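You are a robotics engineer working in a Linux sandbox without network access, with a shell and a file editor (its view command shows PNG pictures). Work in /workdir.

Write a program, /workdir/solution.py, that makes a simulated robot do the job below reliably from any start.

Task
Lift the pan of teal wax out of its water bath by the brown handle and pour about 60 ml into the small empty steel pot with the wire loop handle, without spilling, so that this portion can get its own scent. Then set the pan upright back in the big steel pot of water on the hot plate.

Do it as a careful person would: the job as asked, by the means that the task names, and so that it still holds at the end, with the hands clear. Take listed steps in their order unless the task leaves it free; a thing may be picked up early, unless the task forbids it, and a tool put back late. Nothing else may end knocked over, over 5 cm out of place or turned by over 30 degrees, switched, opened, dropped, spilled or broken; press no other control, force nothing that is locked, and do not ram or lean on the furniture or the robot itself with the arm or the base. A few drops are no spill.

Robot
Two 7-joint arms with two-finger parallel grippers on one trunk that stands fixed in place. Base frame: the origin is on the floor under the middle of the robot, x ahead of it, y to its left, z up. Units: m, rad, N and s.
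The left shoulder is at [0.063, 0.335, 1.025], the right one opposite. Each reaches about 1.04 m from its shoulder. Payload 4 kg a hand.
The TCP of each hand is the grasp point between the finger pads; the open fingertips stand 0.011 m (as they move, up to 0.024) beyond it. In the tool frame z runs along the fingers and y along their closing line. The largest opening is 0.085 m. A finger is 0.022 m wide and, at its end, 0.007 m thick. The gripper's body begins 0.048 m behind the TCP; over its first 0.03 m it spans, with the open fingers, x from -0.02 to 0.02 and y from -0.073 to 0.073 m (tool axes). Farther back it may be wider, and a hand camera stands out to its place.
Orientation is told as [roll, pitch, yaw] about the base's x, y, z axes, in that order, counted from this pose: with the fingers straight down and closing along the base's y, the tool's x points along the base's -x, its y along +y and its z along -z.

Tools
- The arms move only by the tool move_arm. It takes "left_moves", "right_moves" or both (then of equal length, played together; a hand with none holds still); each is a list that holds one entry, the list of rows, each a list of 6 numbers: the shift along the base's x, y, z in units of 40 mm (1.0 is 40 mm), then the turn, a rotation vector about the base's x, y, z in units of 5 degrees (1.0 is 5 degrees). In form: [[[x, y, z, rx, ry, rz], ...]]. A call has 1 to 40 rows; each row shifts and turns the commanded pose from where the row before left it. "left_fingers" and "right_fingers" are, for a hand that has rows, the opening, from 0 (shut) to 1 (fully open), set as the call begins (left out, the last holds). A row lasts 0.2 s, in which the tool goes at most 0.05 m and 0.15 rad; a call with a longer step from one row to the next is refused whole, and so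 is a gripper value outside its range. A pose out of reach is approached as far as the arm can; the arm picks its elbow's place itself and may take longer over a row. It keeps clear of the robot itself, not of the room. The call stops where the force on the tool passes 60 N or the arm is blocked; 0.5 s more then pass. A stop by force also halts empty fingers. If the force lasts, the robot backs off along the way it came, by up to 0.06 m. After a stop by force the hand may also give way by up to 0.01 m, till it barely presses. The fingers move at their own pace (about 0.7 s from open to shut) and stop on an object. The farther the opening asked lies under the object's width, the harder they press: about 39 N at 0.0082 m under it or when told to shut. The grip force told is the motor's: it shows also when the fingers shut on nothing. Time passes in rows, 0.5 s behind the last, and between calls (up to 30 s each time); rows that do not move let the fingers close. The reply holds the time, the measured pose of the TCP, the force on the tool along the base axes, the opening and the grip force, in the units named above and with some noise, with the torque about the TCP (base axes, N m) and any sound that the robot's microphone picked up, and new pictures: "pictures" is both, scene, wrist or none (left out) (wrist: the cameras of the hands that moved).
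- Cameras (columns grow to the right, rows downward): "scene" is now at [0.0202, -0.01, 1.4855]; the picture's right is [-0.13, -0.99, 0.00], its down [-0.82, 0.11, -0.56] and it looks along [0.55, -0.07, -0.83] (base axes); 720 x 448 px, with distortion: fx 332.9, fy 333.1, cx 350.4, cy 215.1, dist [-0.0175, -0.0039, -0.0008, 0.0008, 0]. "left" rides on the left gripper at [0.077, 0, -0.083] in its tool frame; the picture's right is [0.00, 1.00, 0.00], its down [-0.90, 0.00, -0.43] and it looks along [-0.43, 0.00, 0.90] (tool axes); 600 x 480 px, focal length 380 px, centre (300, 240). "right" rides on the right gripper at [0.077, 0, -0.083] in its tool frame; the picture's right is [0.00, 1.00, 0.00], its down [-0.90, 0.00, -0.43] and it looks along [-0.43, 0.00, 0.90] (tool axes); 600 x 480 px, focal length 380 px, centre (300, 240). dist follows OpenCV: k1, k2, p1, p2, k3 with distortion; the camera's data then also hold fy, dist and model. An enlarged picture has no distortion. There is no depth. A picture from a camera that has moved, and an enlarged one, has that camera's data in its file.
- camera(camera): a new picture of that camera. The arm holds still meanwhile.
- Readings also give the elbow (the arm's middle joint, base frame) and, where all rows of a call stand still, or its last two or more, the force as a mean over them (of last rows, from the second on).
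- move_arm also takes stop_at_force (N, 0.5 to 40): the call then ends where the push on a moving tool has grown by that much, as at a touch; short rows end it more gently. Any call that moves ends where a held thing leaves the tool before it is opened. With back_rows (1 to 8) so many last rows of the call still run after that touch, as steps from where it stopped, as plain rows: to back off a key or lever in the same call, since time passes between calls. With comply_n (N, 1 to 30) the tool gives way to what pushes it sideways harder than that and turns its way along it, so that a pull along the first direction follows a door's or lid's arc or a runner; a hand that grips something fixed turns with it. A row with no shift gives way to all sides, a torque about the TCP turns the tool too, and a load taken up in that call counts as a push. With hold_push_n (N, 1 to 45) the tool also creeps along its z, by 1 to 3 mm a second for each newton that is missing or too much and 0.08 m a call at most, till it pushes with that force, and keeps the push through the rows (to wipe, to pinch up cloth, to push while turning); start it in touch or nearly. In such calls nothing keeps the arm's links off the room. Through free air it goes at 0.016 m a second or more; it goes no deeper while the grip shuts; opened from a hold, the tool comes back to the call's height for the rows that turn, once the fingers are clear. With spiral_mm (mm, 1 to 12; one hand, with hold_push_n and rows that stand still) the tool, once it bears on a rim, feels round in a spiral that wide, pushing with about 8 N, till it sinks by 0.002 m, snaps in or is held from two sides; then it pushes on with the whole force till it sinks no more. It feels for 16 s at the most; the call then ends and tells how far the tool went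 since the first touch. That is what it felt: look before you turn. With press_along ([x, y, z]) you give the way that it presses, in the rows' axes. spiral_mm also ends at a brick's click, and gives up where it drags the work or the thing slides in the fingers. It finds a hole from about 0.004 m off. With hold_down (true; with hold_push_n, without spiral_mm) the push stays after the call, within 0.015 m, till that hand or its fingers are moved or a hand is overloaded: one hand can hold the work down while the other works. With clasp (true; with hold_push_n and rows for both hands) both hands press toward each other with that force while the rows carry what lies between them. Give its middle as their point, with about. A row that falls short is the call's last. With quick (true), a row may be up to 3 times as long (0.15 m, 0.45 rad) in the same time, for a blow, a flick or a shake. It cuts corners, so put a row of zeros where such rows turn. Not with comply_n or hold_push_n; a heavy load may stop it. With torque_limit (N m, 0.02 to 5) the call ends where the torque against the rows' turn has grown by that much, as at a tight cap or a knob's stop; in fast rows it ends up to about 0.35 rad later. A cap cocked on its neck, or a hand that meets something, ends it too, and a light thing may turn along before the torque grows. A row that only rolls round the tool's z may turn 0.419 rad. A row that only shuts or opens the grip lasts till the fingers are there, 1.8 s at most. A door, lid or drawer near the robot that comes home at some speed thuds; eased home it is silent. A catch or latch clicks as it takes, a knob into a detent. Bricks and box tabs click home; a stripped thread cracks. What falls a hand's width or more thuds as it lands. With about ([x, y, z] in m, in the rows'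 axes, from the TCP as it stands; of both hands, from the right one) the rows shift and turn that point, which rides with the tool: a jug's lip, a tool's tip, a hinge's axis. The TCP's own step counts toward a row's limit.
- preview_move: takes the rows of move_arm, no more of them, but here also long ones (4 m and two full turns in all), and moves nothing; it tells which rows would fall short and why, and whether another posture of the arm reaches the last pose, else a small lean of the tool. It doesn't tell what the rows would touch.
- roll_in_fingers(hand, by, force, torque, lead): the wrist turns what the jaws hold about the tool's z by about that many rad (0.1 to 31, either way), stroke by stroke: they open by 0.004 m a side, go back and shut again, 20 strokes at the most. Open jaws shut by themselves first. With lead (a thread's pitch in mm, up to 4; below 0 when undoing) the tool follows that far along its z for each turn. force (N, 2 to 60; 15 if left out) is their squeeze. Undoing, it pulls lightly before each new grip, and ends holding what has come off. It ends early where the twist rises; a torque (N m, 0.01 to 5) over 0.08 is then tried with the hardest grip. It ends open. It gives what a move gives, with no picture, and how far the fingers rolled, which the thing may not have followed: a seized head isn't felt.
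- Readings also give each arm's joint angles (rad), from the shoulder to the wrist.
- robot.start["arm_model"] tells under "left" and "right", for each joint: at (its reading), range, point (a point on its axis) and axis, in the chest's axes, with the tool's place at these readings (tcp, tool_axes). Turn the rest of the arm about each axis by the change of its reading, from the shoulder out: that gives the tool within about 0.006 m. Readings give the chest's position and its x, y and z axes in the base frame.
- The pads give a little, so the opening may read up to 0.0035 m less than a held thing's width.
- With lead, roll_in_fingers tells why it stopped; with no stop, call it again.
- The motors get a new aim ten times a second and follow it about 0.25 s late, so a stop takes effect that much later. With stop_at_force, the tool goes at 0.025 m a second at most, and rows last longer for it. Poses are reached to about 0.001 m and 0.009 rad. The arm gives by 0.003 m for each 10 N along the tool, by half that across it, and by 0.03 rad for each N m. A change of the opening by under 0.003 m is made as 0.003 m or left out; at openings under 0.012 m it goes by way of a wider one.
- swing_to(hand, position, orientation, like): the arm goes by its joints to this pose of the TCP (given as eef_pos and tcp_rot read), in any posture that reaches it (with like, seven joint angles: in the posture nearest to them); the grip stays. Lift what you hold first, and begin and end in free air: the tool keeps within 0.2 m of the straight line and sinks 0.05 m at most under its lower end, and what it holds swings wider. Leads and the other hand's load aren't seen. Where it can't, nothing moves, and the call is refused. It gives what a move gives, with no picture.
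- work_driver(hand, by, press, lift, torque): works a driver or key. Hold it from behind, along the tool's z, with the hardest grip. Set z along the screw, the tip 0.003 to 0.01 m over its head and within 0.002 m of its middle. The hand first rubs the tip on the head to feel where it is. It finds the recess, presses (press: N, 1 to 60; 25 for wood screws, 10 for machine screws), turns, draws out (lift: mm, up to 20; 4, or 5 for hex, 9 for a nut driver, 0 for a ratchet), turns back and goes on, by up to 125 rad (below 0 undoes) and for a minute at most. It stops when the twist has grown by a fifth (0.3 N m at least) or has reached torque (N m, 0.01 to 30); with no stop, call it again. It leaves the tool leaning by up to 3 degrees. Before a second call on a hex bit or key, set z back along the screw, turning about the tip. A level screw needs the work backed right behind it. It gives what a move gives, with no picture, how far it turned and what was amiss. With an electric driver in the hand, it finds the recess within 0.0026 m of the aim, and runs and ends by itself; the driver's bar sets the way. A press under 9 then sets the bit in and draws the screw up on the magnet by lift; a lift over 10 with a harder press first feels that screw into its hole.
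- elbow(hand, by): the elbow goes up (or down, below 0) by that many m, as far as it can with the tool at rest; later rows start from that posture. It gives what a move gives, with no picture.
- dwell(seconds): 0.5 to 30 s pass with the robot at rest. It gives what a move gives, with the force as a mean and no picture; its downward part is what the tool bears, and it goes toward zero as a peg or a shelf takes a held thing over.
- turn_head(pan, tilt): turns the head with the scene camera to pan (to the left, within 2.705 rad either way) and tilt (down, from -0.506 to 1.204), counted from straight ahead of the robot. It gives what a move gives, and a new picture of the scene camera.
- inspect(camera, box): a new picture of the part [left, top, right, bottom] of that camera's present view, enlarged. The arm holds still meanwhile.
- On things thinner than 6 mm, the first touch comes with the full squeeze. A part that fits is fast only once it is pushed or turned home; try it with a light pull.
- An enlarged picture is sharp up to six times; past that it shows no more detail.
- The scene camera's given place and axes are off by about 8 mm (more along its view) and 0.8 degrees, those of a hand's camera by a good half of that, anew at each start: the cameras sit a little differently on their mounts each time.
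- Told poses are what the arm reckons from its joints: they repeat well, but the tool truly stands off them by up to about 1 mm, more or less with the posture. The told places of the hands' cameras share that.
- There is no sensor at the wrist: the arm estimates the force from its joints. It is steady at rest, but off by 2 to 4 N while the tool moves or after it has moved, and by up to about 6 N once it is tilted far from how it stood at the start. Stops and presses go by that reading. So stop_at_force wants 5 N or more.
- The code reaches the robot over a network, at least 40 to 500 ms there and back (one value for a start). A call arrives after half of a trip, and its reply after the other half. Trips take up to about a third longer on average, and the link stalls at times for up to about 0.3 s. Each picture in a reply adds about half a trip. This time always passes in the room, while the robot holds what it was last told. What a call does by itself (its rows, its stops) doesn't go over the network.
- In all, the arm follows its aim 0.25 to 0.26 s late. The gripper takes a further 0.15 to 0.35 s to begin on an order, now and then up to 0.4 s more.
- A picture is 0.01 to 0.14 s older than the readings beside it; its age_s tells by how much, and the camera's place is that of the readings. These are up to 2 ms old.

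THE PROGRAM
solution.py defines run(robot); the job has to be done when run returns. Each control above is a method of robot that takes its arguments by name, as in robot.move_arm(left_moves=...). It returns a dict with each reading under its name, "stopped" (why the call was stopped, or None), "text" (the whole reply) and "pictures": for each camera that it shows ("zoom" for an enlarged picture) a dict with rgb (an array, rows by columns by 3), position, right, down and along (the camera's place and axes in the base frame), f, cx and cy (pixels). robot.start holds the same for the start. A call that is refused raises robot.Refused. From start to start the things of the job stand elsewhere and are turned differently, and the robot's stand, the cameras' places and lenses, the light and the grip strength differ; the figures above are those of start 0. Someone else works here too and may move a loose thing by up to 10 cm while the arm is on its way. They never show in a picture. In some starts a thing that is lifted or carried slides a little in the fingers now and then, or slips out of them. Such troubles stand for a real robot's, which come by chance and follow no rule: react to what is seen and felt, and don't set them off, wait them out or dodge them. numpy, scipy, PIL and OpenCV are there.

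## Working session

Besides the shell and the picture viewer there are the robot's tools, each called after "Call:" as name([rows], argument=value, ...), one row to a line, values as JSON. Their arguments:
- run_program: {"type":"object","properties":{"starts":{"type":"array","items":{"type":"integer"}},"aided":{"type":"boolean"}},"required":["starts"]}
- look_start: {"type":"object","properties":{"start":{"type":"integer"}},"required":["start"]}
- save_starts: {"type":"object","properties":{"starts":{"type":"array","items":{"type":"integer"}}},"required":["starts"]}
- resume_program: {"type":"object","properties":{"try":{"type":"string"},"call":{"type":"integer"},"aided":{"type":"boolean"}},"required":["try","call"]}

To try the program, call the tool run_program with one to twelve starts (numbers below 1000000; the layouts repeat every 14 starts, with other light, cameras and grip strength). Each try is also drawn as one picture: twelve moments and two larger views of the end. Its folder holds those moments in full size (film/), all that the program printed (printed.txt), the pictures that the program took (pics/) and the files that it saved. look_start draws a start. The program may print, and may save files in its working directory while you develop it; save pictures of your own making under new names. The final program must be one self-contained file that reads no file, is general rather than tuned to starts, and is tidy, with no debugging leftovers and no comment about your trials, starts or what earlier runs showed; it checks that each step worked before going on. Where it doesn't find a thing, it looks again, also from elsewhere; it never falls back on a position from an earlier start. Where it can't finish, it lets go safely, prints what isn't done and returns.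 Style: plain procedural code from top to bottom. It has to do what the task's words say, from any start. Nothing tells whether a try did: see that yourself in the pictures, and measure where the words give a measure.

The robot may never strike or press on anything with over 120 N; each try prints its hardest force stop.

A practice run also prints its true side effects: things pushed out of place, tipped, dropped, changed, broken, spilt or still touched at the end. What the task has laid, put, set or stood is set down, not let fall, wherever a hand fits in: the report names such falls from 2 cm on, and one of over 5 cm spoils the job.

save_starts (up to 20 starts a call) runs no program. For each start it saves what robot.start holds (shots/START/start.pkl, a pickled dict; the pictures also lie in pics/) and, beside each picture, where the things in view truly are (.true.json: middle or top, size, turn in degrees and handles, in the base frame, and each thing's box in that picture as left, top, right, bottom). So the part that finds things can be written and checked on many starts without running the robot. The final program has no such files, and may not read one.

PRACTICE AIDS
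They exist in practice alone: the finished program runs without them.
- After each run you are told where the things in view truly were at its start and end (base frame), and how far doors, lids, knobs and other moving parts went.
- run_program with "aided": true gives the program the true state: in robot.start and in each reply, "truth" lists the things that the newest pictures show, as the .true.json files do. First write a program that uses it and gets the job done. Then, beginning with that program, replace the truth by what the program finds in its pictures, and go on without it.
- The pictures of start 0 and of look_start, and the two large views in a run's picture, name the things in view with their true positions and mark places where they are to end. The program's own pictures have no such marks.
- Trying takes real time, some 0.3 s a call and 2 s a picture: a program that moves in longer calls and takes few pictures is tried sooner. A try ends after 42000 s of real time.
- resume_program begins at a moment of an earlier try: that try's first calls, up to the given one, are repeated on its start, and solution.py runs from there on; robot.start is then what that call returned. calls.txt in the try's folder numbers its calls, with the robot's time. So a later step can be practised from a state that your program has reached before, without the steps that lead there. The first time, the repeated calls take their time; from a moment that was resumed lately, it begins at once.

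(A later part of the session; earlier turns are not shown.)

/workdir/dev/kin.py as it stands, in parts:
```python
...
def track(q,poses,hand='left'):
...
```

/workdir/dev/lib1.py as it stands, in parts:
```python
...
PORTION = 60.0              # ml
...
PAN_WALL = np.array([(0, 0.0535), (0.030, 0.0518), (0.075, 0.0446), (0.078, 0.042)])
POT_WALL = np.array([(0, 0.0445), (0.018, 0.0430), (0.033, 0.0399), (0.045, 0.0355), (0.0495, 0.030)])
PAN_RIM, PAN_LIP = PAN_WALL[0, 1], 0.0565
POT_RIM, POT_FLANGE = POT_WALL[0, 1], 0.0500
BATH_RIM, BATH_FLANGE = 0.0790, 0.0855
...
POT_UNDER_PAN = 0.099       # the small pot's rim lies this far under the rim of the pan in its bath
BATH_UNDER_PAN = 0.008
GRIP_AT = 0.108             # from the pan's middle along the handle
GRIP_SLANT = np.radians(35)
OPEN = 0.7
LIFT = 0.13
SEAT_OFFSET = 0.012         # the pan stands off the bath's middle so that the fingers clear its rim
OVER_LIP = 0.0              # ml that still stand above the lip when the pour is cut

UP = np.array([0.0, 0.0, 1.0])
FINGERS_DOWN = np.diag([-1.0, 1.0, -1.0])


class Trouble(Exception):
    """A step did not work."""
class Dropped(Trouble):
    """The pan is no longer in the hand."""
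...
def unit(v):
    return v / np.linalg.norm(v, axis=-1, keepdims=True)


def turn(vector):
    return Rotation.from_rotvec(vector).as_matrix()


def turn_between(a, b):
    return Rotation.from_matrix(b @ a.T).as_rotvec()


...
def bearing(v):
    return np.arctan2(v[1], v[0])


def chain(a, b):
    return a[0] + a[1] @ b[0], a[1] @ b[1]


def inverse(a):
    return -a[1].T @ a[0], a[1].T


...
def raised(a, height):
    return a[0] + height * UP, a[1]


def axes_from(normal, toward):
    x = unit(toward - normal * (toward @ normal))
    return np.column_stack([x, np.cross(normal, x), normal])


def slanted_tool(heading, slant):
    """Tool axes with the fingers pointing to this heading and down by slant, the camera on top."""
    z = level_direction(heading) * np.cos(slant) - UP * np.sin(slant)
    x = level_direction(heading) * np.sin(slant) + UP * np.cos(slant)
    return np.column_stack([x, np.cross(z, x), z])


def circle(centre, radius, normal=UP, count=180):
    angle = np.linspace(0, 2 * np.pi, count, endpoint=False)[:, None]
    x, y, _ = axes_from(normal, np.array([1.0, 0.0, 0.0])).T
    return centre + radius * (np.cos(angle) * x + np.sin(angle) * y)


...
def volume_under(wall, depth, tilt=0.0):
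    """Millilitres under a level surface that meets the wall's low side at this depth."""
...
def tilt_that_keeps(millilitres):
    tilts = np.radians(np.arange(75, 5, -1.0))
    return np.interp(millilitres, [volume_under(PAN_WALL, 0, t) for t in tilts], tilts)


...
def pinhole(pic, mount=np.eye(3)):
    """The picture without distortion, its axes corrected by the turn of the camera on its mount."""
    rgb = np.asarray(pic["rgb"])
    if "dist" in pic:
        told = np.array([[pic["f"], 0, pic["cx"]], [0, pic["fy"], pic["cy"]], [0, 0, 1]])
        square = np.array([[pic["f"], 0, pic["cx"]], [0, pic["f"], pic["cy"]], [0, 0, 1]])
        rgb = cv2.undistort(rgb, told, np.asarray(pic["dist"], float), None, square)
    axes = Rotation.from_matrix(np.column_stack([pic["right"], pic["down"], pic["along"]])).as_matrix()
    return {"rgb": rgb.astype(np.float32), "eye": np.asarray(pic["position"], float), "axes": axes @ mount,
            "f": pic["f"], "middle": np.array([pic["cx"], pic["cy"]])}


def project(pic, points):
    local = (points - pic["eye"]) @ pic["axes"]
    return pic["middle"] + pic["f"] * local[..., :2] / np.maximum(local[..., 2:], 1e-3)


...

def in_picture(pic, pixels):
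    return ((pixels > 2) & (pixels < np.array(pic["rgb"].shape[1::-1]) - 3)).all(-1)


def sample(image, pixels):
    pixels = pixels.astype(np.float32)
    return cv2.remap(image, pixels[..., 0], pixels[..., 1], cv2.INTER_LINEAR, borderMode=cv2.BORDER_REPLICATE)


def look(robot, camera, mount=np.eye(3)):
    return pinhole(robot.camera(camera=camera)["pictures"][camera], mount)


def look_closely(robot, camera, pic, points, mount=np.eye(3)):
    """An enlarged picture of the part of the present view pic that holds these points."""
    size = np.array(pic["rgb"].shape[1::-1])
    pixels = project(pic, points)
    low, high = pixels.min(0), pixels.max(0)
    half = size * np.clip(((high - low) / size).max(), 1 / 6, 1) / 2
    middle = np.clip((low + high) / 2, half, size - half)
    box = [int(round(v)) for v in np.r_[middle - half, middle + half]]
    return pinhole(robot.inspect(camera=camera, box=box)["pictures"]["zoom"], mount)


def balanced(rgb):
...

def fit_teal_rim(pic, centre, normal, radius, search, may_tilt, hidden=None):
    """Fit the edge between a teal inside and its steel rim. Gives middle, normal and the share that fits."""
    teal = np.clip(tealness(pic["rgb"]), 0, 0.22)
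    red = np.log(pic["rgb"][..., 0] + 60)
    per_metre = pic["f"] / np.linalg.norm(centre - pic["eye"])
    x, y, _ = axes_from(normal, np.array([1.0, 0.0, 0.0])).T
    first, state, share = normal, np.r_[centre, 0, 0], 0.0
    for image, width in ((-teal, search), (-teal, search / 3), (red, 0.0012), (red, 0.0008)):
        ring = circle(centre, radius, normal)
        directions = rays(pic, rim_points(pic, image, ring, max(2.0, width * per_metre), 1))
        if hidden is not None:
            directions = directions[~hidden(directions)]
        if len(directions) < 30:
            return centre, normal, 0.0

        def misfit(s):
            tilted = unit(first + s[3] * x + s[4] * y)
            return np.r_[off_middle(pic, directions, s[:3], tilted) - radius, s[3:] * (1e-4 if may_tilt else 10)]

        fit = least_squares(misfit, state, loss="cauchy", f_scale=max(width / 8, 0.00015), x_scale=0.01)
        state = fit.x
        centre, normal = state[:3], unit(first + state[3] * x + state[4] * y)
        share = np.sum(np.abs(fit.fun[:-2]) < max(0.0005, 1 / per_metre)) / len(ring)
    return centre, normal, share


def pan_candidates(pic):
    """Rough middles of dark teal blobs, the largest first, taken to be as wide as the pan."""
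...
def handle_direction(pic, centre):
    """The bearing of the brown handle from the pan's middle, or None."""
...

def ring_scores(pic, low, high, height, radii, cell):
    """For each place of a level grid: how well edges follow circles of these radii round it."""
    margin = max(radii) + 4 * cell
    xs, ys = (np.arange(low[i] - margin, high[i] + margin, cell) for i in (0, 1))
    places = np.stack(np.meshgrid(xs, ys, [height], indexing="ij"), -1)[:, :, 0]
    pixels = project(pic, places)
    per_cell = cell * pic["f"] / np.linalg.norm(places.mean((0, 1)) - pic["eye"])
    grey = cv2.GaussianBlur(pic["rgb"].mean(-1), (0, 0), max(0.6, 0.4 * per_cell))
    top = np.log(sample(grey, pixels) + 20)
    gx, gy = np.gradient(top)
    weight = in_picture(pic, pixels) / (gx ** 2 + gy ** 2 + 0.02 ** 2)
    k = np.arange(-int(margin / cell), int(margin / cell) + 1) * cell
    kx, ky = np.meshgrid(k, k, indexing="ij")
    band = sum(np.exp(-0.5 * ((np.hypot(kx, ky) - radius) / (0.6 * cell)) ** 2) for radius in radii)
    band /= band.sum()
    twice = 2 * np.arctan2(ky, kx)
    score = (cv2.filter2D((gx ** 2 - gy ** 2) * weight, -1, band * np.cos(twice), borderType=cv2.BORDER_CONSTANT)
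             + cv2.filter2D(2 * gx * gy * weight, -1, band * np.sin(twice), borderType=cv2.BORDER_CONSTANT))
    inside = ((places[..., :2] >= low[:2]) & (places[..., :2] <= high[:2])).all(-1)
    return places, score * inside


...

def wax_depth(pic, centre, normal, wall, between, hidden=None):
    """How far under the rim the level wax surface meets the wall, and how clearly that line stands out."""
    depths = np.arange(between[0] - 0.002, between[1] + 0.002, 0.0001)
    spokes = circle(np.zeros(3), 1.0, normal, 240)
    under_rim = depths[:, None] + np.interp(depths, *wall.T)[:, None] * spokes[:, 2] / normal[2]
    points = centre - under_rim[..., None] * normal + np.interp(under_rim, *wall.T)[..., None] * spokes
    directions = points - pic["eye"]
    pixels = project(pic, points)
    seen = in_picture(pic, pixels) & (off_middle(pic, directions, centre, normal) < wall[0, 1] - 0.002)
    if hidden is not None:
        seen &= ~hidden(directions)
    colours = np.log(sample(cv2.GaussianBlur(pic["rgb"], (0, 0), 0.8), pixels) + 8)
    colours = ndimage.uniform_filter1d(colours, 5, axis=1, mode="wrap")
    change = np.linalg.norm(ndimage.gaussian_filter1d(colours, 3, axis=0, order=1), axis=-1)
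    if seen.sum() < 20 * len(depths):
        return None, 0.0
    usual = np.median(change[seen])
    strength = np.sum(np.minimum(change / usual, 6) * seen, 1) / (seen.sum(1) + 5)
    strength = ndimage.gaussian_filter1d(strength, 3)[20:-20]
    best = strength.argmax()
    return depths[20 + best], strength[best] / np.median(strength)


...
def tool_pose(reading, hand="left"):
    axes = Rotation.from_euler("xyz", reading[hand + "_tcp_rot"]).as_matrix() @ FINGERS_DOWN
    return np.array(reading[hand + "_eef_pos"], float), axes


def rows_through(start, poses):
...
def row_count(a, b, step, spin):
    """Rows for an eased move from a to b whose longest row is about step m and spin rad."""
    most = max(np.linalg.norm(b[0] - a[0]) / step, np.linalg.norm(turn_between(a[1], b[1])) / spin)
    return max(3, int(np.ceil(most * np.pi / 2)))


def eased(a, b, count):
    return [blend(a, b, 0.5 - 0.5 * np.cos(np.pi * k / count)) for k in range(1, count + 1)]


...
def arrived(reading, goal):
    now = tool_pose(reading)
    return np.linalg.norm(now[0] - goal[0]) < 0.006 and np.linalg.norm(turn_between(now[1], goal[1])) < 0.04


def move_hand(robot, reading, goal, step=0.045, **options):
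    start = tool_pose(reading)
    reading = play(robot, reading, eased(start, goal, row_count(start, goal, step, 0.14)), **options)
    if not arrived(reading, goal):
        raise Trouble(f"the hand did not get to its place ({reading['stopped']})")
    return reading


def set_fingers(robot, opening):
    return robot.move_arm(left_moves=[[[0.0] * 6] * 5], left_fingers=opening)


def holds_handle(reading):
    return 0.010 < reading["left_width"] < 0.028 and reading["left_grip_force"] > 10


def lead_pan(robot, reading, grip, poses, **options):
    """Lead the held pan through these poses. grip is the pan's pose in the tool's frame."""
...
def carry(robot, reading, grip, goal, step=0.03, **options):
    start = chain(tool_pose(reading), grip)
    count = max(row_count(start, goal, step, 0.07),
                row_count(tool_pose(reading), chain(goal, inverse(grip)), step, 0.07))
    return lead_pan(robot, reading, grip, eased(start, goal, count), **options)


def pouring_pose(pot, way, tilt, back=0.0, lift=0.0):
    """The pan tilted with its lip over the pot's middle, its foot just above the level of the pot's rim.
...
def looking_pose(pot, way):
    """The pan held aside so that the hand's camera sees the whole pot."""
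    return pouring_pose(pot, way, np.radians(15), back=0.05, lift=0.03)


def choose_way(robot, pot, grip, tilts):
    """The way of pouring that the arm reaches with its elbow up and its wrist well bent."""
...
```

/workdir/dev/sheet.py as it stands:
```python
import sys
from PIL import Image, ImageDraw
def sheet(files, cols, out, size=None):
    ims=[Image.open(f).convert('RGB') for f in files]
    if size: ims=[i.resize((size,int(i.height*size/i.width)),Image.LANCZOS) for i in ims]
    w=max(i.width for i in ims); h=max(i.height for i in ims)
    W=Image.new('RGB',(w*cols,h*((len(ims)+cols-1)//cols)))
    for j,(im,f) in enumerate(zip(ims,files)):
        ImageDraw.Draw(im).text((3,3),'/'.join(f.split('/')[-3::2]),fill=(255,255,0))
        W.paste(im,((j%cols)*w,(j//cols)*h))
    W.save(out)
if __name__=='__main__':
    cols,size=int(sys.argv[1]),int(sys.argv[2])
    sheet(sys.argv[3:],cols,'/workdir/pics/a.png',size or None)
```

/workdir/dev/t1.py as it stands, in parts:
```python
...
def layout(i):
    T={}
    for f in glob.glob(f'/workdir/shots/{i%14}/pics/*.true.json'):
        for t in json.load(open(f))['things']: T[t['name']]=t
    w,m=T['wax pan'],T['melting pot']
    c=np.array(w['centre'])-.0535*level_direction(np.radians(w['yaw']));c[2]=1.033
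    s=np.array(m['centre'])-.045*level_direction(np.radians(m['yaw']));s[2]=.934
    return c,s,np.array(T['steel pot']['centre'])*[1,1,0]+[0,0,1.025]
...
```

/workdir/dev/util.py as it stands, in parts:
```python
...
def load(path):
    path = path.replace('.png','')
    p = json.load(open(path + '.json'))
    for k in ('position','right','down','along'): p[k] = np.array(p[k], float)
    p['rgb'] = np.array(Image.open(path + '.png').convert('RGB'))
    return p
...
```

View /workdir/pics/a.png

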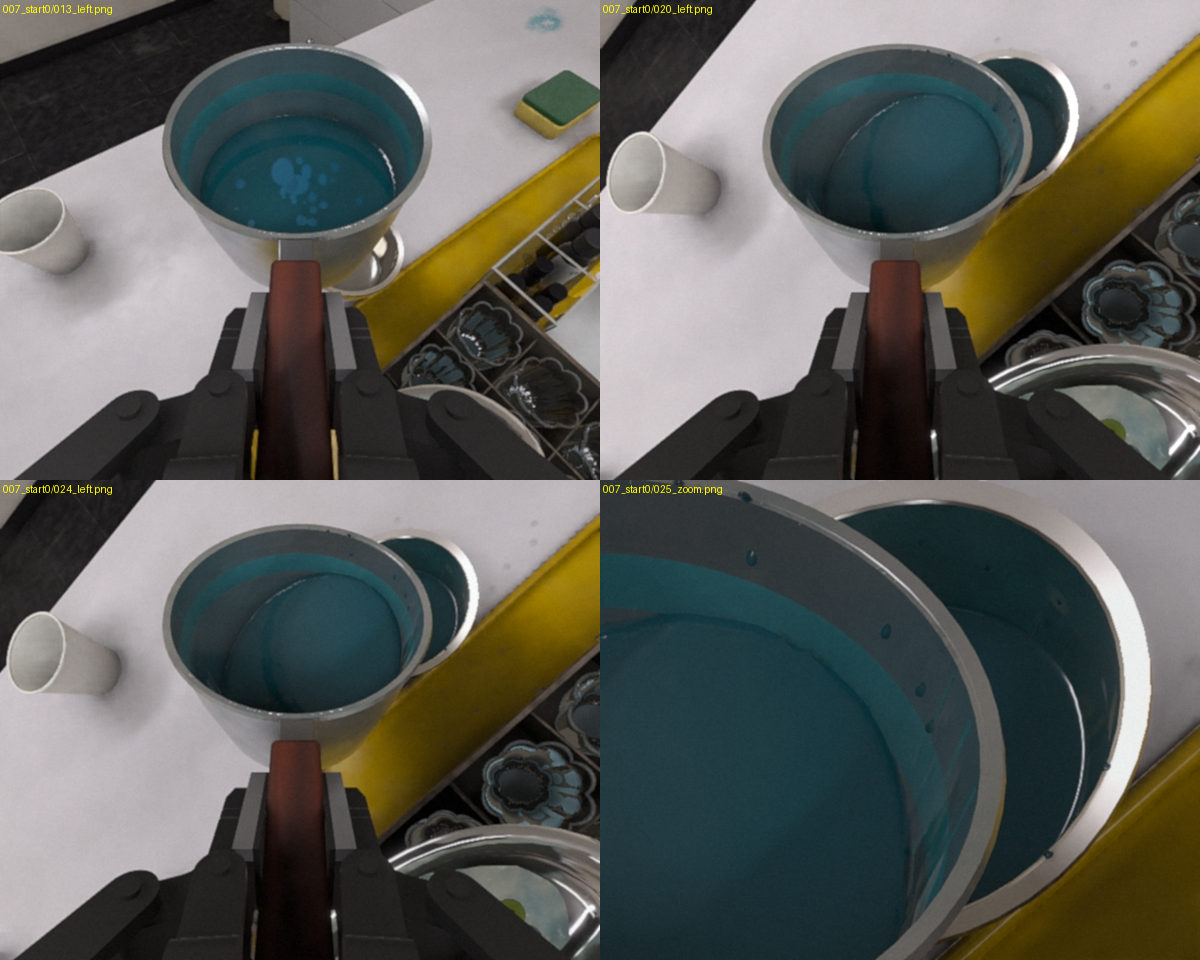

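```bash
cd /workdir; cp dev/lib1.py solution.py; python3 - <<'EOF'
s=open('/workdir/solution.py').read()
def rep(a,b,cnt=1):
    global s
    assert s.count(a)>=1,a
    s=s.replace(a,b)
rep('''    return {"rgb": rgb.astype(np.float32), "eye": np.asarray(pic["position"], float), "axes": axes @ mount,
            "f": pic["f"], "middle": np.array([pic["cx"], pic["cy"]])}
''','''    clear = np.pad(np.ones(np.array(rgb.shape[:2]) - 6, np.float32), 3)
    return {"rgb": rgb.astype(np.float32), "eye": np.asarray(pic["position"], float), "axes": axes @ mount,
            "f": pic["f"], "middle": np.array([pic["cx"], pic["cy"]]), "clear": clear}
''')
rep('''def in_picture(pic, pixels):
    return ((pixels > 2) & (pixels < np.array(pic["rgb"].shape[1::-1]) - 3)).all(-1)


def sample(image, pixels):
    pixels = pixels.astype(np.float32)
    return cv2.remap(image, pixels[..., 0], pixels[..., 1], cv2.INTER_LINEAR, borderMode=cv2.BORDER_REPLICATE)
''','''def sample(image, pixels):
    pixels = np.clip(pixels, -9, 9999).astype(np.float32)
    return cv2.remap(image, pixels[..., 0], pixels[..., 1], cv2.INTER_LINEAR, borderMode=cv2.BORDER_REPLICATE)


def in_picture(pic, pixels):
    return sample(pic["clear"], pixels) > 0.99


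def past_pan(pic, pan):
    """The picture with all that the held pan and the fingers hide marked as unseen."""
    bowl = np.r_[circle(np.zeros(3), PAN_LIP + 0.002), circle(-0.081 * UP, 0.048)]
    fingers = np.array([(x, y, z) for x, y in ((0.05, 0.012), (0.085, 0.03), (0.15, 0.05))
                        for y in (-y, y) for z in (-0.015, 0.012)])
    clear = pic["clear"].copy()
    for shape in (bowl, fingers):
        pixels = project(pic, pan[0] + shape @ pan[1].T)
        cv2.fillConvexPoly(clear, cv2.convexHull(pixels.round().astype(np.int32)), 0.0)
    return dict(pic, clear=clear)
''')
rep("search, may_tilt, hidden=None):","search, may_tilt):")
rep('''        if hidden is not None:
            directions = directions[~hidden(directions)]
''','')
rep("between, hidden=None):","between):")
rep('''    if hidden is not None:
        seen &= ~hidden(directions)
''','')
a=s.index('def ring_scores'); b=s.index('def wax_depth')
s=s[:a]+'''def ring_scores(pic, near, within, radii, cell, least_seen):
    """For each place of a level grid round near: how well edges follow circles of these radii about it."""
    margin = max(radii) + 4 * cell
    offsets = np.arange(-within - margin, within + margin, cell)
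    places = near + np.stack(np.meshgrid(offsets, offsets, [0.0], indexing="ij"), -1)[:, :, 0]
    pixels = project(pic, places)
    per_cell = cell * pic["f"] / np.linalg.norm(near - pic["eye"])
    grey = cv2.GaussianBlur(pic["rgb"].mean(-1), (0, 0), max(0.6, 0.4 * per_cell))
    gx, gy = np.gradient(np.log(sample(grey, pixels) + 20))
    seen = in_picture(pic, pixels).astype(np.float32)
    weight = seen / (gx ** 2 + gy ** 2 + 0.02 ** 2)
    k = np.arange(-int(margin / cell), int(margin / cell) + 1) * cell
    kx, ky = np.meshgrid(k, k, indexing="ij")
    band = sum(np.exp(-0.5 * ((np.hypot(kx, ky) - radius) / (0.6 * cell)) ** 2) for radius in radii)
    band /= band.sum()
    twice = 2 * np.arctan2(ky, kx)
    score = (cv2.filter2D((gx ** 2 - gy ** 2) * weight, -1, band * np.cos(twice))
             + cv2.filter2D(2 * gx * gy * weight, -1, band * np.sin(twice)))
    score /= np.maximum(cv2.filter2D(seen, -1, band), least_seen)
    return places, score * (np.abs(places - near).max(-1) <= within)


def find_rings(pic, near, within, lifts, radii, cell, least_seen):
    """The best few steel rims with these radii at these heights over near, as (middle, score)."""
    grids = [ring_scores(pic, near + lift * UP, within, radii, cell, least_seen) for lift in lifts]
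    places, scores = (np.concatenate([grid[k] for grid in grids]) for k in (0, 1))
    sights = unit(places - pic["eye"])
    rings = []
    for _ in range(4):
        at = np.unravel_index(scores.argmax(), scores.shape)
        rings.append((places[at], scores[at]))
        apart = np.linalg.norm(sights - sights[at], axis=-1) * np.linalg.norm(places[at] - pic["eye"])
        scores = scores * (apart > 0.025)
    return rings


def darker_inside(pic, centre):
    """Whether a rim like the small pot's is dark within, as steel is and paper is not."""
    shades = []
    for radii in ((0.02, 0.03, 0.038), (0.06, 0.07, 0.08)):
        pixels = project(pic, np.array([circle(centre, radius) for radius in radii]))
        seen = in_picture(pic, pixels)
        if seen.sum() < 20:
            return False
        shades.append(sample(pic["rgb"].mean(-1), pixels)[seen])
    return np.median(shades[0]) < 0.6 * np.percentile(shades[1], 75)


def pot_in(pic, near, within, lifts, cell, least_seen):
    """The middle of the small pot's rim in this picture, or None."""
    for centre, score in find_rings(pic, near, within, lifts, (POT_RIM, POT_FLANGE), cell, least_seen):
        print("   ring", centre.round(4), round(float(score), 2), darker_inside(pic, centre))
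        if score > 0.5 and darker_inside(pic, centre):
            return centre
    return None


def bath_in(pic, near, within, least_seen):
    """The middle of the big pot's rim in this picture, or None."""
    centre, score = find_rings(pic, near, within, [0.0], (BATH_RIM, BATH_FLANGE), 0.001, least_seen)[0]
    print("   bath", centre.round(4), round(float(score), 2))
    return centre if score > 0.3 else None


def pan_in(pic, guesses=()):
    """The pose of the standing pan in this picture, or None."""
    for guess in [*guesses, *pan_candidates(pic)]:
        centre, _, share = fit_teal_rim(pic, guess, UP, PAN_RIM, 0.01, False)
        handle = handle_direction(pic, centre) if share > 0.6 else None
        if handle is not None:
            return centre, turn(UP * handle)
    return None


'''+s[b:]
rep("back=0.05, lift=0.03)","back=0.075, lift=0.05)")
rep('''OVER_LIP = 0.0  ''','''OVER_LIP = 27.0 ''')
rep('''FINGERS_DOWN = np.diag([-1.0, 1.0, -1.0])
''','''FINGERS_DOWN = np.diag([-1.0, 1.0, -1.0])
HEAD_VIEWS = [(0.1, 0.75), (-0.1, 1.0), (0.6, 0.8), (-0.6, 0.8)]
''')
s+='''

# ---------------------------------------------------------------- the steps of the job

def grasp_pose(pan):
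    return chain(pan, (np.array([GRIP_AT, 0, 0.003]), slanted_tool(np.pi, GRIP_SLANT)))


def park_hands(robot, reading):
    """Both hands high and aside, so that the head sees the work and the left camera the table behind it."""
    goals = {"left": (np.array([0.50, 0.40, 1.25]), slanted_tool(np.radians(-40), GRIP_SLANT)),
             "right": (np.array([0.45, -0.35, 1.26]), slanted_tool(np.radians(-40), np.radians(73)))}
    starts = {hand: tool_pose(reading, hand) for hand in goals}
    count = min(40, max(row_count(starts[hand], goals[hand], 0.045, 0.14) for hand in goals))
    moves = {hand + "_moves": [rows_through(starts[hand], eased(starts[hand], goals[hand], count))] for hand in goals}
    reading = robot.move_arm(**moves)
    if not arrived(reading, goals["left"]):
        raise Trouble(f"the hands did not get out of the way ({reading['stopped']})")
    return reading


def find_pan(robot):
    for pan, tilt in HEAD_VIEWS:
        found = pan_in(pinhole(robot.turn_head(pan=pan, tilt=tilt)["pictures"]["scene"]))
        if found is not None:
            return found
    raise Trouble("the pan of teal wax is not to be seen")


def find_pot(robot, reading, pan):
    """A first, rough place of the small pot: by the left camera, by the head, then from nearer."""
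    middle = np.array([0.75, 0.1, pan[0][2] - POT_UNDER_PAN])
    lifts = np.arange(-0.036, 0.037, 0.012)
    pot = pot_in(look(robot, "left"), middle, 0.45, lifts, 0.002, 0.8)
    for head in HEAD_VIEWS[:3]:
        if pot is None:
            pic = pinhole(robot.turn_head(pan=head[0], tilt=head[1])["pictures"]["scene"])
            pot = pot_in(pic, middle, 0.45, lifts, 0.002, 0.8)
    for y, heading in ((0.40, 0), (0.15, -25)):
        if pot is None:
            goal = np.array([0.62, y, 1.25]), slanted_tool(np.radians(heading), np.radians(40))
            reading = move_hand(robot, reading, goal)
            pot = pot_in(look(robot, "left"), middle, 0.45, lifts, 0.002, 0.8)
    if pot is None:
        raise Trouble("the small steel pot is not to be seen")
    return reading, pot


def reach_handle(robot, reading, pan):
    """Bring the open fingers round the handle. Gives the pan's pose and the middle of the bath's rim."""
    reading = set_fingers(robot, OPEN)
    for _ in range(5):
        reading = move_hand(robot, reading, raised(grasp_pose(pan), 0.1), pictures="wrist")
        pic = pinhole(reading["pictures"]["left"])
        before, pan = pan, pan_in(pic, [pan[0]])
        if pan is None:
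            break
        print("   above", pan[0].round(4), round(np.degrees(bearing(pan[1][:, 0])), 1))
        if np.linalg.norm(pan[0] - before[0]) > 0.02:
            continue
        bath = bath_in(pic, pan[0] - BATH_UNDER_PAN * UP, 0.035, 0.7)
        if bath is None:
            raise Trouble("the pan does not stand in its bath")
        reading = move_hand(robot, reading, raised(grasp_pose(pan), 0.1))
        reading = move_hand(robot, reading, raised(grasp_pose(pan), 0.035), step=0.03, pictures="wrist")
        before, pan = pan, pan_in(pinhole(reading["pictures"]["left"]), [pan[0]])
        if pan is None:
            break
        print("   near", pan[0].round(4), round(np.degrees(bearing(pan[1][:, 0])), 1))
        if np.linalg.norm(pan[0] - before[0]) < 0.008:
            return move_hand(robot, reading, grasp_pose(pan), step=0.02, stop_at_force=12), pan, bath
    raise Trouble("the pan is not where it was seen")


def measure_standing_pan(robot, pan):
    """The pan's rim is level, which tells how the camera sits on its mount. Gives that, the middle and the fill."""
    pic = look_closely(robot, "left", look(robot, "left"), circle(pan[0], PAN_LIP + 0.006))
    centre, normal, share = fit_teal_rim(pic, pan[0], UP, PAN_RIM, 0.008, True)
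    if share < 0.6 or np.linalg.norm(centre - pan[0]) > 0.008 or normal[2] < np.cos(0.06):
        raise Trouble("the pan does not stand as it was seen")
    depth, clarity = wax_depth(pic, centre, normal, PAN_WALL, (0.027, 0.065))
    print("   standing", centre.round(4), normal.round(4), round(share, 2), "depth", round(depth, 4), round(clarity, 1))
    if clarity < 1.5:
        raise Trouble("the level of the wax is not to be seen")
    mount = turn(pic["axes"].T @ np.cross(normal, UP))
    centre = pic["eye"] + turn(np.cross(normal, UP)) @ (centre - pic["eye"])
    return mount, centre, volume_under(PAN_WALL, depth)


def see_grip(robot, reading, grip, mount):
    """Look how the pan sits in the fingers now. Gives that and the picture of what lies past the pan."""
    tool = tool_pose(reading)
    pan = chain(tool, grip)
    pic = look(robot, "left", mount)
    for guess in [pan[0], *pan_candidates(pic)]:
        centre, normal, share = fit_teal_rim(pic, guess, pan[1][:, 2], PAN_RIM, 0.012, True)
        if share > 0.6 and np.linalg.norm(centre - pan[0]) < 0.08:
            seen = centre, axes_from(normal, tool[0] - centre)
            print("   grip", (centre - pan[0]).round(4), np.degrees(turn_between(pan[1], seen[1])).round(1), round(share, 2))
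            return chain(inverse(tool), seen), past_pan(pic, seen)
    raise Trouble("the pan is not to be seen in the hand")


def lift_pan(robot, reading, pan, mount):
    grip = chain(inverse(tool_pose(reading)), pan)
    reading = set_fingers(robot, 0.0)
    if not holds_handle(reading):
        raise Dropped("the fingers did not shut on the handle")
    grip, _ = see_grip(robot, reading, grip, mount)
    reading = carry(robot, reading, grip, raised(chain(tool_pose(reading), grip), LIFT))
    grip, _ = see_grip(robot, reading, grip, mount)
    return reading, grip


def carry_high(robot, reading, grip, goal, height):
    """Carry the pan upright at this height till it is over the goal, then down to it."""
    def over(pose):
        return np.r_[pose[0][:2], height], axes_from(UP, pose[1][:, 0])

    now = chain(tool_pose(reading), grip)
    stops = [goal] if np.linalg.norm(goal[0] - now[0]) < 0.04 else [over(now), over(goal), goal]
    for stop in stops:
        if not arrived(reading, chain(stop, inverse(grip))) or stop is goal:
            reading = carry(robot, reading, grip, stop)
    return reading


def aim_at_pot(robot, reading, grip, pot, tilts, mount, height):
    """Hold the tilted pan with its lip over the pot, following the pot if it has been moved."""
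    for shift in ((0, 0), (0, 0), (0, 0.1), (-0.1, 0), (0, -0.1), (0, 0), (0, 0)):
        place = pot + np.r_[shift, 0]
        way = choose_way(robot, place, grip, tilts)
        print("   way", np.degrees(way).round(0))
        reading = carry_high(robot, reading, grip, looking_pose(place, way), height)
        grip, pic = see_grip(robot, reading, grip, mount)
        seen = pot_in(pic, pot, 0.16, [0.0], 0.002, 0.55)
        if seen is None:
            continue
        pot = pot_in(pic, seen, 0.012, np.arange(-0.008, 0.009, 0.002), 0.001, 0.55)
        if pot is None or np.linalg.norm(pot - place) > 0.035:
            pot = seen
            continue
        reading = carry(robot, reading, grip, pouring_pose(pot, way, tilts[0], lift=0.012))
        grip, pic = see_grip(robot, reading, grip, mount)
        seen = pot_in(pic, pot, 0.02, [0.0], 0.001, 0.3)
        if seen is not None and np.linalg.norm(seen - pot) < 0.008:
            return reading, grip, pot, way
        reading = carry(robot, reading, grip, looking_pose(pot, way))
    raise Trouble("the small pot is not to be found under the pan")


def tip_pan(robot, reading, grip, pot, way, first, last):
    """One brisk pour, since a slow one runs down the pan's outside: over to the last tilt, hold, and back."""
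    reading = carry(robot, reading, grip, pouring_pose(pot, way, first))
    swing = 0.5 - 0.5 * np.cos(np.pi * np.arange(1, 9) / 8)
    tilts = np.r_[first + (last - first) * swing, [last] * 7, last + (first - 0.1 - last) * swing[1::2], [first - 0.1] * 10]
    reading = lead_pan(robot, reading, grip, [pouring_pose(pot, way, tilt) for tilt in tilts])
    return carry(robot, reading, grip, looking_pose(pot, way))


def measure_portion(robot, reading, grip, pot, mount):
    grip, pic = see_grip(robot, reading, grip, mount)
    pan = chain(tool_pose(reading), grip)
    close = past_pan(look_closely(robot, "left", pic, circle(pot, POT_FLANGE + 0.008), mount), pan)
    centre, _, share = fit_teal_rim(close, pot, UP, POT_RIM, 0.006, False)
    depth, clarity = wax_depth(close, centre, UP, POT_WALL, (0.015, 0.046))
    print("   pot", centre.round(4), round(share, 2), depth, round(clarity, 1), depth and round(volume_under(POT_WALL, depth)))
    return grip, depth and volume_under(POT_WALL, depth)


def put_back(robot, reading, grip, pan, bath, mount):
    height = pan[0][2] + LIFT
    toward = pan[1][:, 0]
    beside = np.r_[bath[:2], height] + 0.13 * np.cross(toward, UP), pan[1]
    reading = carry_high(robot, reading, grip, beside, height)
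    grip, pic = see_grip(robot, reading, grip, mount)
    seen = bath_in(pic, bath, 0.12, 0.5)
    close = look_closely(robot, "left", pic, circle(beside[0], PAN_LIP + 0.006), mount)
    centre, normal, share = fit_teal_rim(close, chain(tool_pose(reading), grip)[0], UP, PAN_RIM, 0.004, True)
    depth, clarity = wax_depth(close, centre, normal, PAN_WALL, (0.03, 0.07))
    print("   left in pan", round(depth, 4), round(clarity, 1), round(volume_under(PAN_WALL, depth)))
    if seen is not None and np.linalg.norm(seen - bath) > 0.012:
        bath = seen
    seat = np.r_[bath[:2], pan[0][2]] + SEAT_OFFSET * toward, pan[1]
    reading = carry(robot, reading, grip, raised(seat, LIFT - 0.03))
    grip, pic = see_grip(robot, reading, grip, mount)
    bath_in(pic, bath, 0.03, 0.25)
    reading = carry(robot, reading, grip, raised(seat, 0.085))
    reading = carry(robot, reading, grip, raised(seat, 0.01), stop_at_force=10)
    print("   ", reading["stopped"], reading["left_force"])
    reading = carry(robot, reading, grip, raised(seat, -0.008), stop_at_force=6)
    print("   ", reading["stopped"], reading["left_force"], (chain(tool_pose(reading), grip)[0] - seat[0]).round(4))
    reading = set_fingers(robot, OPEN)
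    reading = move_hand(robot, reading, raised(tool_pose(reading), 0.1), step=0.03, pictures="wrist")
    return reading


def run(robot):
    reading = park_hands(robot, robot.start)
    pan = find_pan(robot)
    reading, pot = find_pot(robot, reading, pan)
    eye = look(robot, "left")["eye"]
    reading, pan, bath = reach_handle(robot, reading, pan)
    mount, centre, fill = measure_standing_pan(robot, pan)
    pan = centre, pan[1]
    pot = eye + (pot - eye) * (centre[2] - POT_UNDER_PAN - eye[2]) / (pot[2] - eye[2])
    reading, grip = lift_pan(robot, reading, pan, mount)
    tilts = tilt_that_keeps(fill) - np.radians(4), tilt_that_keeps(fill - PORTION - OVER_LIP)
    print("fill", round(fill), np.degrees(tilts).round(1))
    reading, grip, pot, way = aim_at_pot(robot, reading, grip, pot, tilts, mount, centre[2] + LIFT)
    print("   elbow", reading["left_elbow"], reading["left_joint angles"])
    reading = tip_pan(robot, reading, grip, pot, way, *tilts)
    grip, poured = measure_portion(robot, reading, grip, pot, mount)
    reading = put_back(robot, reading, grip, pan, bath, mount)
    park_hands(robot, reading)
'''
open('/workdir/solution.py','w').write(s)
EOF
cd dev; cat > t4.py <<'EOF'
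from t1 import *
import kin
print(np.degrees(np.linalg.norm(turn_between(slanted_tool(np.radians(-40), np.radians(73)),turn([0, 0, -0.7]) @ turn([0, -0.3, 0]) @ FINGERS_DOWN))))
class R: pass
grip=inverse(grasp_pose((np.zeros(3),np.eye(3))))
for i in range(14):
    c,s,b=layout(i); r=R(); r.start=pickle.load(open(f'/workdir/shots/{i}/start.pkl','rb'))
    tilts=np.radians([33,47]); t=time.time()
    way=choose_way(r,s,grip,tilts); t=time.time()-t
    out=[]
    for pose in (looking_pose(s,way),pouring_pose(s,way,tilts[0],lift=.012)):
        tool=chain(pose,inverse(grip))
        pic=dict(rgb=np.zeros((480,600,3)),f=380,cx=300,cy=240,position=tool[0]+tool[1]@kin.CAM_AT,**dict(zip(('right','down','along'),(tool[1]@kin.CAM_AXES).T)))
        pic=past_pan(pinhole(pic),pose)
        out.append(round(in_picture(pic,project(pic,circle(s,.047))[None]).mean(),2))
    pan=(c,turn(UP*np.radians(76))); lp=looking_pose(s,way)
    ps=[(np.array([.50,.40,1.25]),slanted_tool(np.radians(-40),np.radians(35))),raised(grasp_pose(pan),.1),grasp_pose(pan),raised(grasp_pose(pan),.13)]
    ps+=[chain(p,inverse(grip)) for p in ((np.r_[lp[0][:2],1.163],axes_from(UP,lp[1][:,0])),lp,pouring_pose(s,way,tilts[0]),pouring_pose(s,way,tilts[1]))]
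    o=kin.track(r.start['left_joint angles'],ps)
    print(i,s[:2].round(2),np.degrees(way).round(0),out,round(t,2),'err',round(max(x[1] for x in o),4),'j6',round(min(x[3] for x in o),2),'elb',round(min(x[4] for x in o),2),'tcp',ps[-1][0].round(2),ps[-2][0].round(2),o[-1][0].round(2))
EOF
python3 t4.py
```

```text
179.89768341393437
0 [0.8  0.26] [-45.  50.] [np.float64(0.66), np.float64(0.54)] 0.03 err 0.0 j6 0.78 elb 1.33 tcp [0.73 0.36 1.08] [0.73 0.38 1.07] [ 0.52  0.53  0.94  1.45 -0.83  0.78  1.73]
1 [0.92 0.06] [-42.  50.] [np.float64(0.66), np.float64(0.54)] 0.02 err 0.0 j6 0.78 elb 1.32 tcp [0.84 0.15 1.08] [0.84 0.17 1.07] [ 0.31  0.79 -0.    0.79  0.28  0.94  0.64]
2 [0.92 0.22] [-38.  50.] [np.float64(0.66), np.float64(0.54)] 0.03 err 0.0 j6 0.92 elb 1.31 tcp [0.83 0.3  1.08] [0.83 0.32 1.07] [ 0.47  0.8   0.93  0.99 -0.71  0.92  1.25]
3 [0.89 0.19] [-45.  50.] [np.float64(0.66), np.float64(0.54)] 0.03 err 0.0 j6 0.95 elb 1.29 tcp [0.81 0.28 1.08] [0.81 0.3  1.07] [ 0.57  0.78  1.09  1.12 -0.94  0.95  1.52]
4 [0.9  0.15] [-42.  50.] [np.float64(0.66), np.float64(0.54)] 0.02 err 0.0 j6 0.77 elb 1.33 tcp [0.82 0.24 1.08] [0.82 0.26 1.07] [ 0.36  0.69  0.39  1.   -0.18  0.81  0.99]
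5 [0.87 0.29] [-43.  50.] [np.float64(0.66), np.float64(0.54)] 0.03 err 0.0 j6 0.85 elb 1.28 tcp [0.79 0.38 1.08] [0.79 0.4  1.07] [ 0.36  0.65  0.84  1.22 -0.79  0.85  1.62]
6 [0.92 0.12] [-44.  50.] [np.float64(0.66), np.float64(0.54)] 0.03 err 0.0 j6 0.95 elb 1.3 tcp [0.84 0.21 1.08] [0.84 0.23 1.07] [ 0.55  0.84  0.91  0.89 -0.7   0.96  1.21]
7 [ 0.8  -0.01] [-45.  50.] [np.float64(0.66), np.float64(0.54)] 0.03 err 0.0 j6 0.6 elb 1.38 tcp [0.72 0.08 1.08] [0.72 0.1  1.07] [0.75 0.57 0.48 1.23 0.02 0.75 0.65]
8 [ 0.9  -0.03] [-39.  55.] [np.float64(0.72), np.float64(0.57)] 0.02 err 0.0 j6 0.65 elb 1.31 tcp [0.81 0.05 1.07] [0.82 0.07 1.07] [0.67 0.83 0.47 0.8  0.01 0.89 0.54]
9 [0.76 0.27] [-45.  50.] [np.float64(0.66), np.float64(0.54)] 0.03 err 0.0 j6 0.56 elb 1.36 tcp [0.69 0.36 1.08] [0.69 0.38 1.07] [-0.08  0.33 -0.01  1.57 -0.07  0.56  1.21]
10 [0.8  0.26] [-46.  50.] [np.float64(0.66), np.float64(0.54)] 0.03 err 0.0 j6 0.61 elb 1.33 tcp [0.73 0.35 1.08] [0.73 0.37 1.07] [-0.18  0.43 -0.2   1.43  0.12  0.61  1.05]
11 [0.83 0.21] [-44.  50.] [np.float64(0.66), np.float64(0.54)] 0.03 err 0.0 j6 0.77 elb 1.34 tcp [0.75 0.3  1.08] [0.75 0.32 1.07] [ 0.6   0.59  0.94  1.37 -0.75  0.77  1.53]
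12 [0.9  0.33] [-35.  55.] [np.float64(0.72), np.float64(0.57)] 0.03 err 0.0 j6 0.73 elb 1.29 tcp [0.81 0.41 1.07] [0.81 0.43 1.07] [ 0.31  0.68  0.8   1.22 -0.78  0.73  1.53]
13 [0.82 0.15] [-44.  50.] [np.float64(0.66), np.float64(0.54)] 0.03 err 0.0 j6 0.64 elb 1.38 tcp [0.75 0.24 1.08] [0.75 0.26 1.07] [ 0.42  0.5   0.37  1.34 -0.09  0.66  0.97]
```

```bash
cd /workdir; python3 - <<'EOF'
s=open('solution.py').read()
s=s.replace('slanted_tool(np.radians(-40), np.radians(73)))}','turn(-0.7 * UP) @ turn([0, -0.3, 0]) @ FINGERS_DOWN)}')
s=s.replace("back=0.075, lift=0.05)","back=0.10, lift=0.06)")
open('solution.py','w').write(s)
EOF
cd dev; python3 t4.py | cut -c1-150 | head -4
```

```text
179.89768341393437
0 [0.8  0.26] [-45.  50.] [np.float64(0.76), np.float64(0.54)] 0.03 err 0.0 j6 0.78 elb 1.32 tcp [0.73 0.36 1.08] [0.73 0.38 1.07] [ 0.52  0.54  0.95 
1 [0.92 0.06] [-42.  50.] [np.float64(0.75), np.float64(0.54)] 0.03 err 0.0 j6 0.79 elb 1.31 tcp [0.84 0.15 1.08] [0.84 0.17 1.07] [ 0.31  0.79 -0.01 
2 [0.92 0.22] [-38.  50.] [np.float64(0.76), np.float64(0.54)] 0.03 err 0.0 j6 0.92 elb 1.3 tcp [0.83 0.3  1.08] [0.83 0.32 1.07] [ 0.48  0.8   0.94  
```

Call:
run_program(starts=[15,19])

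```text
start 15: the program crashed; ended at 27 s after 15 calls; force stops 0; side effects: wax pan is still touched; picture: runs/009_start15/film.png
truly, at the start (base frame, m): wax pan middle [0.345, 0.041, 0.998], turned 76.0 degrees; melting pot middle [0.919, 0.019, 0.909], turned -87.0 degrees; steel pot middle [0.331, -0.028, 0.987], turned -90.0 degrees; glitter tube cap middle [0.536, -0.081, 0.951], turned -90.0 degrees; glue stick middle [0.483, -0.084, 0.925], turned -17.0 degrees; glue stick middle [0.469, -0.079, 0.923], turned -42.0 degrees; flower glass middle [0.436, 0.28, 0.913], turned -87.0 degrees; glue stick middle [0.469, -0.065, 0.927], turned -23.0 degrees; glue stick middle [0.497, -0.079, 0.927], turned -69.0 degrees; flower glass middle [0.379, 0.279, 0.913], turned -52.0 degrees; glue stick middle [0.483, -0.07, 0.925], turned -9.0 degrees; glitter tube cap middle [0.54, -0.065, 0.951], turned -90.0 degrees; glue stick middle [0.511, -0.084, 0.926], turned -45.0 degrees; plastic stirrer middle [0.491, 0.029, 0.949], turned 13.0 degrees; glue stick middle [0.497, -0.065, 0.928], turned -83.0 degrees; glitter tube cap middle [0.534, -0.049, 0.951], turned -90.0 degrees
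truly, at the end (base frame, m): wax pan middle [0.351, 0.069, 1.092], turned 76.0 degrees; melting pot middle [0.919, 0.019, 0.909], turned -87.0 degrees; water bath top [0.331, -0.026, 0.953], turned -90.0 degrees; steel pot middle [0.331, -0.026, 0.987], turned -90.0 degrees; plastic stirrer middle [0.491, 0.029, 0.949], turned 13.0 degrees; hot plate middle [0.331, -0.028, 0.915], turned -90.0 degrees; set wax cup middle [0.463, 0.023, 0.916], turned -38.0 degrees; paper towel middle [0.349, 0.148, 0.881], its own corners [[0.246, 0.242, 0.88], [0.245, 0.057, 0.88], [0.452, 0.055, 0.881], [0.453, 0.24, 0.881]], 100% lying open; glue stick middle [0.469, -0.036, 0.924], turned -57.0 degrees; glue stick middle [0.483, -0.041, 0.927], turned -56.0 degrees; glue stick middle [0.469, -0.051, 0.924], turned -3.0 degrees; glue stick middle [0.469, -0.065, 0.927], turned -23.0 degrees; heat dial middle [0.241, -0.039, 0.912], turned to 0.0 degrees (shut 0.0, open 210.0); glue stick middle [0.483, -0.056, 0.925], turned -51.0 degrees; stirring spoon middle [0.36, 0.22, 0.887], turned 2.0 degrees; glitter tube cap middle [0.534, -0.049, 0.951], turned -90.0 degrees
truly, parts that move: heat dial turns from 0 (shut) to 210 (open) degrees: 0 at the start, 0 to 0 on the way, 0 at the end
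   ring [0.906  0.07   0.9435] 0.68 True
   above [ 0.3294 -0.0149  1.0305] 75.6
   bath [ 0.3319 -0.0324  1.0225] 0.5
   near [ 0.3297 -0.0145  1.0306] 75.7
   standing [ 0.3298 -0.014   1.0309] [0.0033 0.0038 1.    ] 1.0 depth 0.0338 3.3
   grip [-0.0016 -0.0002 -0.0002] [-0.1  0.1 -0.5] 1.0
Traceback (most recent call last):
  File "solution.py", line 701, in run
    reading, grip = lift_pan(robot, reading, pan, mount)
                    ~~~~~~~~^^^^^^^^^^^^^^^^^^^^^^^^^^^^
  File "solution.py", line 605, in lift_pan
    grip, _ = see_grip(robot, reading, grip, mount)
              ~~~~~~~~^^^^^^^^^^^^^^^^^^^^^^^^^^^^^
  File "solution.py", line 595, in see_grip
    raise Trouble("the pan is not to be seen in the hand")
<run_path>.Trouble: the pan is not to be seen in the hand

start 19: the program ran to its end; ended at 87 s after 39 calls; force stops 0; side effects: none; picture: runs/009_start19/film.png
truly, at the start (base frame, m): wax pan middle [0.445, -0.059, 0.998], turned 76.0 degrees; melting pot middle [0.885, 0.246, 0.909], turned -65.0 degrees; water bath top [0.431, -0.128, 0.953], turned -90.0 degrees; flower glass middle [0.422, 0.178, 0.913], turned -88.0 degrees; flower glass middle [0.479, 0.179, 0.913], turned -52.0 degrees; flower glass middle [0.421, 0.237, 0.913], turned -73.0 degrees; steel pot middle [0.431, -0.128, 0.987], turned -90.0 degrees; flower glass middle [0.478, 0.237, 0.913], turned -46.0 degrees; flower glass middle [0.536, 0.18, 0.913], turned -87.0 degrees; flower glass middle [0.42, 0.295, 0.913], turned -77.0 degrees; stirring spoon middle [0.46, 0.12, 0.887], turned 2.0 degrees; front glass carton middle [0.472, 0.282, 0.912], turned -89.0 degrees; flower glass middle [0.535, 0.238, 0.913], turned -78.0 degrees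; flower glass middle [0.477, 0.295, 0.913], turned -79.0 degrees; flower glass middle [0.534, 0.296, 0.913], turned -87.0 degrees; paper towel middle [0.449, 0.048, 0.881], its own corners [[0.346, 0.142, 0.88], [0.345, -0.044, 0.88], [0.552, -0.045, 0.881], [0.553, 0.14, 0.881]], 100% lying open
truly, at the end (base frame, m): wax pan middle [0.446, -0.041, 0.998], turned 78.0 degrees; melting pot middle [0.885, 0.246, 0.909], turned -65.0 degrees; water bath top [0.433, -0.107, 0.953], turned -89.0 degrees; oil bottle cap middle [0.47, 0.596, 1.036], turned -90.0 degrees; kidney dish middle [0.634, 0.352, 0.965], turned -90.0 degrees; chopstick middle [0.668, 0.358, 0.974], turned -28.0 degrees; chopstick middle [0.679, 0.367, 0.975], turned -30.0 degrees; flower glass middle [0.476, 0.354, 0.913], turned -45.0 degrees; flower glass middle [0.533, 0.355, 0.913], turned -68.0 degrees; wax cake middle [0.673, 0.34, 0.951], turned -90.0 degrees; flower glass middle [0.419, 0.353, 0.913], turned -54.0 degrees; flower glass middle [0.477, 0.295, 0.913], turned -79.0 degrees; flower glass middle [0.534, 0.296, 0.913], turned -87.0 degrees; flower glass middle [0.601, 0.346, 0.913], turned -51.0 degrees; carrier oil bottle middle [0.47, 0.596, 0.961], turned -90.0 degrees; flower glass middle [0.42, 0.295, 0.913], turned -77.0 degrees
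truly, parts that move: heat dial turns from 0 (shut) to 210 (open) degrees: 0 at the start, 0 to 0 on the way, 0 at the end; dial turns from 0 (shut) to 355 (open) degrees: 0 at the start, 0 to 0 on the way, 0 at the end; lamp key slides from 0 (shut) to 2 (open) mm: -0 at the start, -0 to -0 on the way, -0 at the end
   ring [0.862 0.284 0.933] 0.64 True
   above [ 0.4273 -0.1054  1.0374] 75.8
   bath [ 0.4238 -0.1199  1.0294] 0.48
   near [ 0.4273 -0.1054  1.0378] 75.8
   standing [ 0.4275 -0.1048  1.0389] [ 9.0e-04 -7.7e-03  1.0e+00] 1.0 depth 0.0367 3.4
   grip [-0.0042  0.0006 -0.0006] [-0.1  0.2 -2.1] 1.0
   grip [ 0.0012  0.006  -0.033 ] [14.4 -4.  -0.2] 1.0
fill 291 [31.6 44.1]
   way [-44.  50.]
   grip [ 0.0004  0.0012 -0.0011] [0.3 0.2 0.5] 0.99
   ring [0.8589 0.2865 0.9409] 0.65 True
   ring [0.8599 0.2835 0.9369] 0.73 True
   grip [-0.0002 -0.     -0.0004] [-0.   0.1 -0.1] 0.96
   ring [0.8589 0.2835 0.9369] 0.71 True
   elbow [0.2812, 0.4051, 1.3751] [-0.304, 0.586, 0.061, 1.323, -1.049, 0.785, 1.96]
   grip [-0.0001 -0.     -0.0003] [0.2 0.3 0. ] 0.99
   pot [0.8587 0.2862 0.9393] 0.78 0.03469999999999987 4.3 60
   grip [-0.0007  0.0004 -0.0009] [ 0.2 -0.1 -0.4] 0.99
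   bath [ 0.4293 -0.0984  1.0294] 0.56
   left in pan 0.0439 5.4 235
   grip [-0.0002  0.0001  0.0003] [-0.   0.1 -0.1] 0.99
   bath [ 0.4308 -0.1059  1.0294] 0.57
    None [-1.1, -0.6, -2.9]
    stopped in row 3 (left hand): the force on the tool changed by as much as was asked; the commanded pose now lies on the row's line, as far along as the tool got [-1.4, -0.3, -2.5] [-0.0009 -0.0002 -0.0007]
```

```bash
cd /workdir/dev; cat ../runs/009_start19/calls.txt | cut -c1-200 | head -24; ls ../runs/009_start15/pics ../runs/009_start19/pics | grep png | tr '\n' ' '; python3 sheet.py 3 600 $(ls ../runs/009_start15/pics/*_left.png | tail -3) $(ls ../runs/009_start19/pics/*_left.png | sed -n '6,8p')
```

```text
1 6.5 s move_arm
2 7.9 s turn_head
3 8.5 s camera
4 10.0 s camera
5 12.2 s move_arm
6 16.0 s move_arm
7 17.7 s move_arm
8 19.3 s move_arm
9 21.7 s move_arm
10 21.9 s camera
11 22.3 s inspect
12 25.1 s move_arm
13 25.3 s camera
14 27.7 s move_arm
15 28.0 s camera
16 30.5 s move_arm
17 38.7 s move_arm
18 40.6 s move_arm
19 40.9 s camera
20 43.5 s move_arm
21 43.8 s camera
22 46.2 s move_arm
23 52.8 s move_arm
24 54.9 s move_arm
000_left.png 000_right.png 000_scene.png 003_scene.png 004_left.png 005_left.png 007_left.png 010_left.png 013_left.png 014_zoom.png 016_left.png 019_left.png 000_left.png 000_right.png 000_scene.png 003_scene.png 004_left.png 005_left.png 007_left.png 010_left.png 013_left.png 014_zoom.png 016_left.png 019_left.png 024_left.png 026_left.png 032_left.png 033_zoom.png 039_left.png 040_zoom.png 042_left.png 049_left.png 
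```

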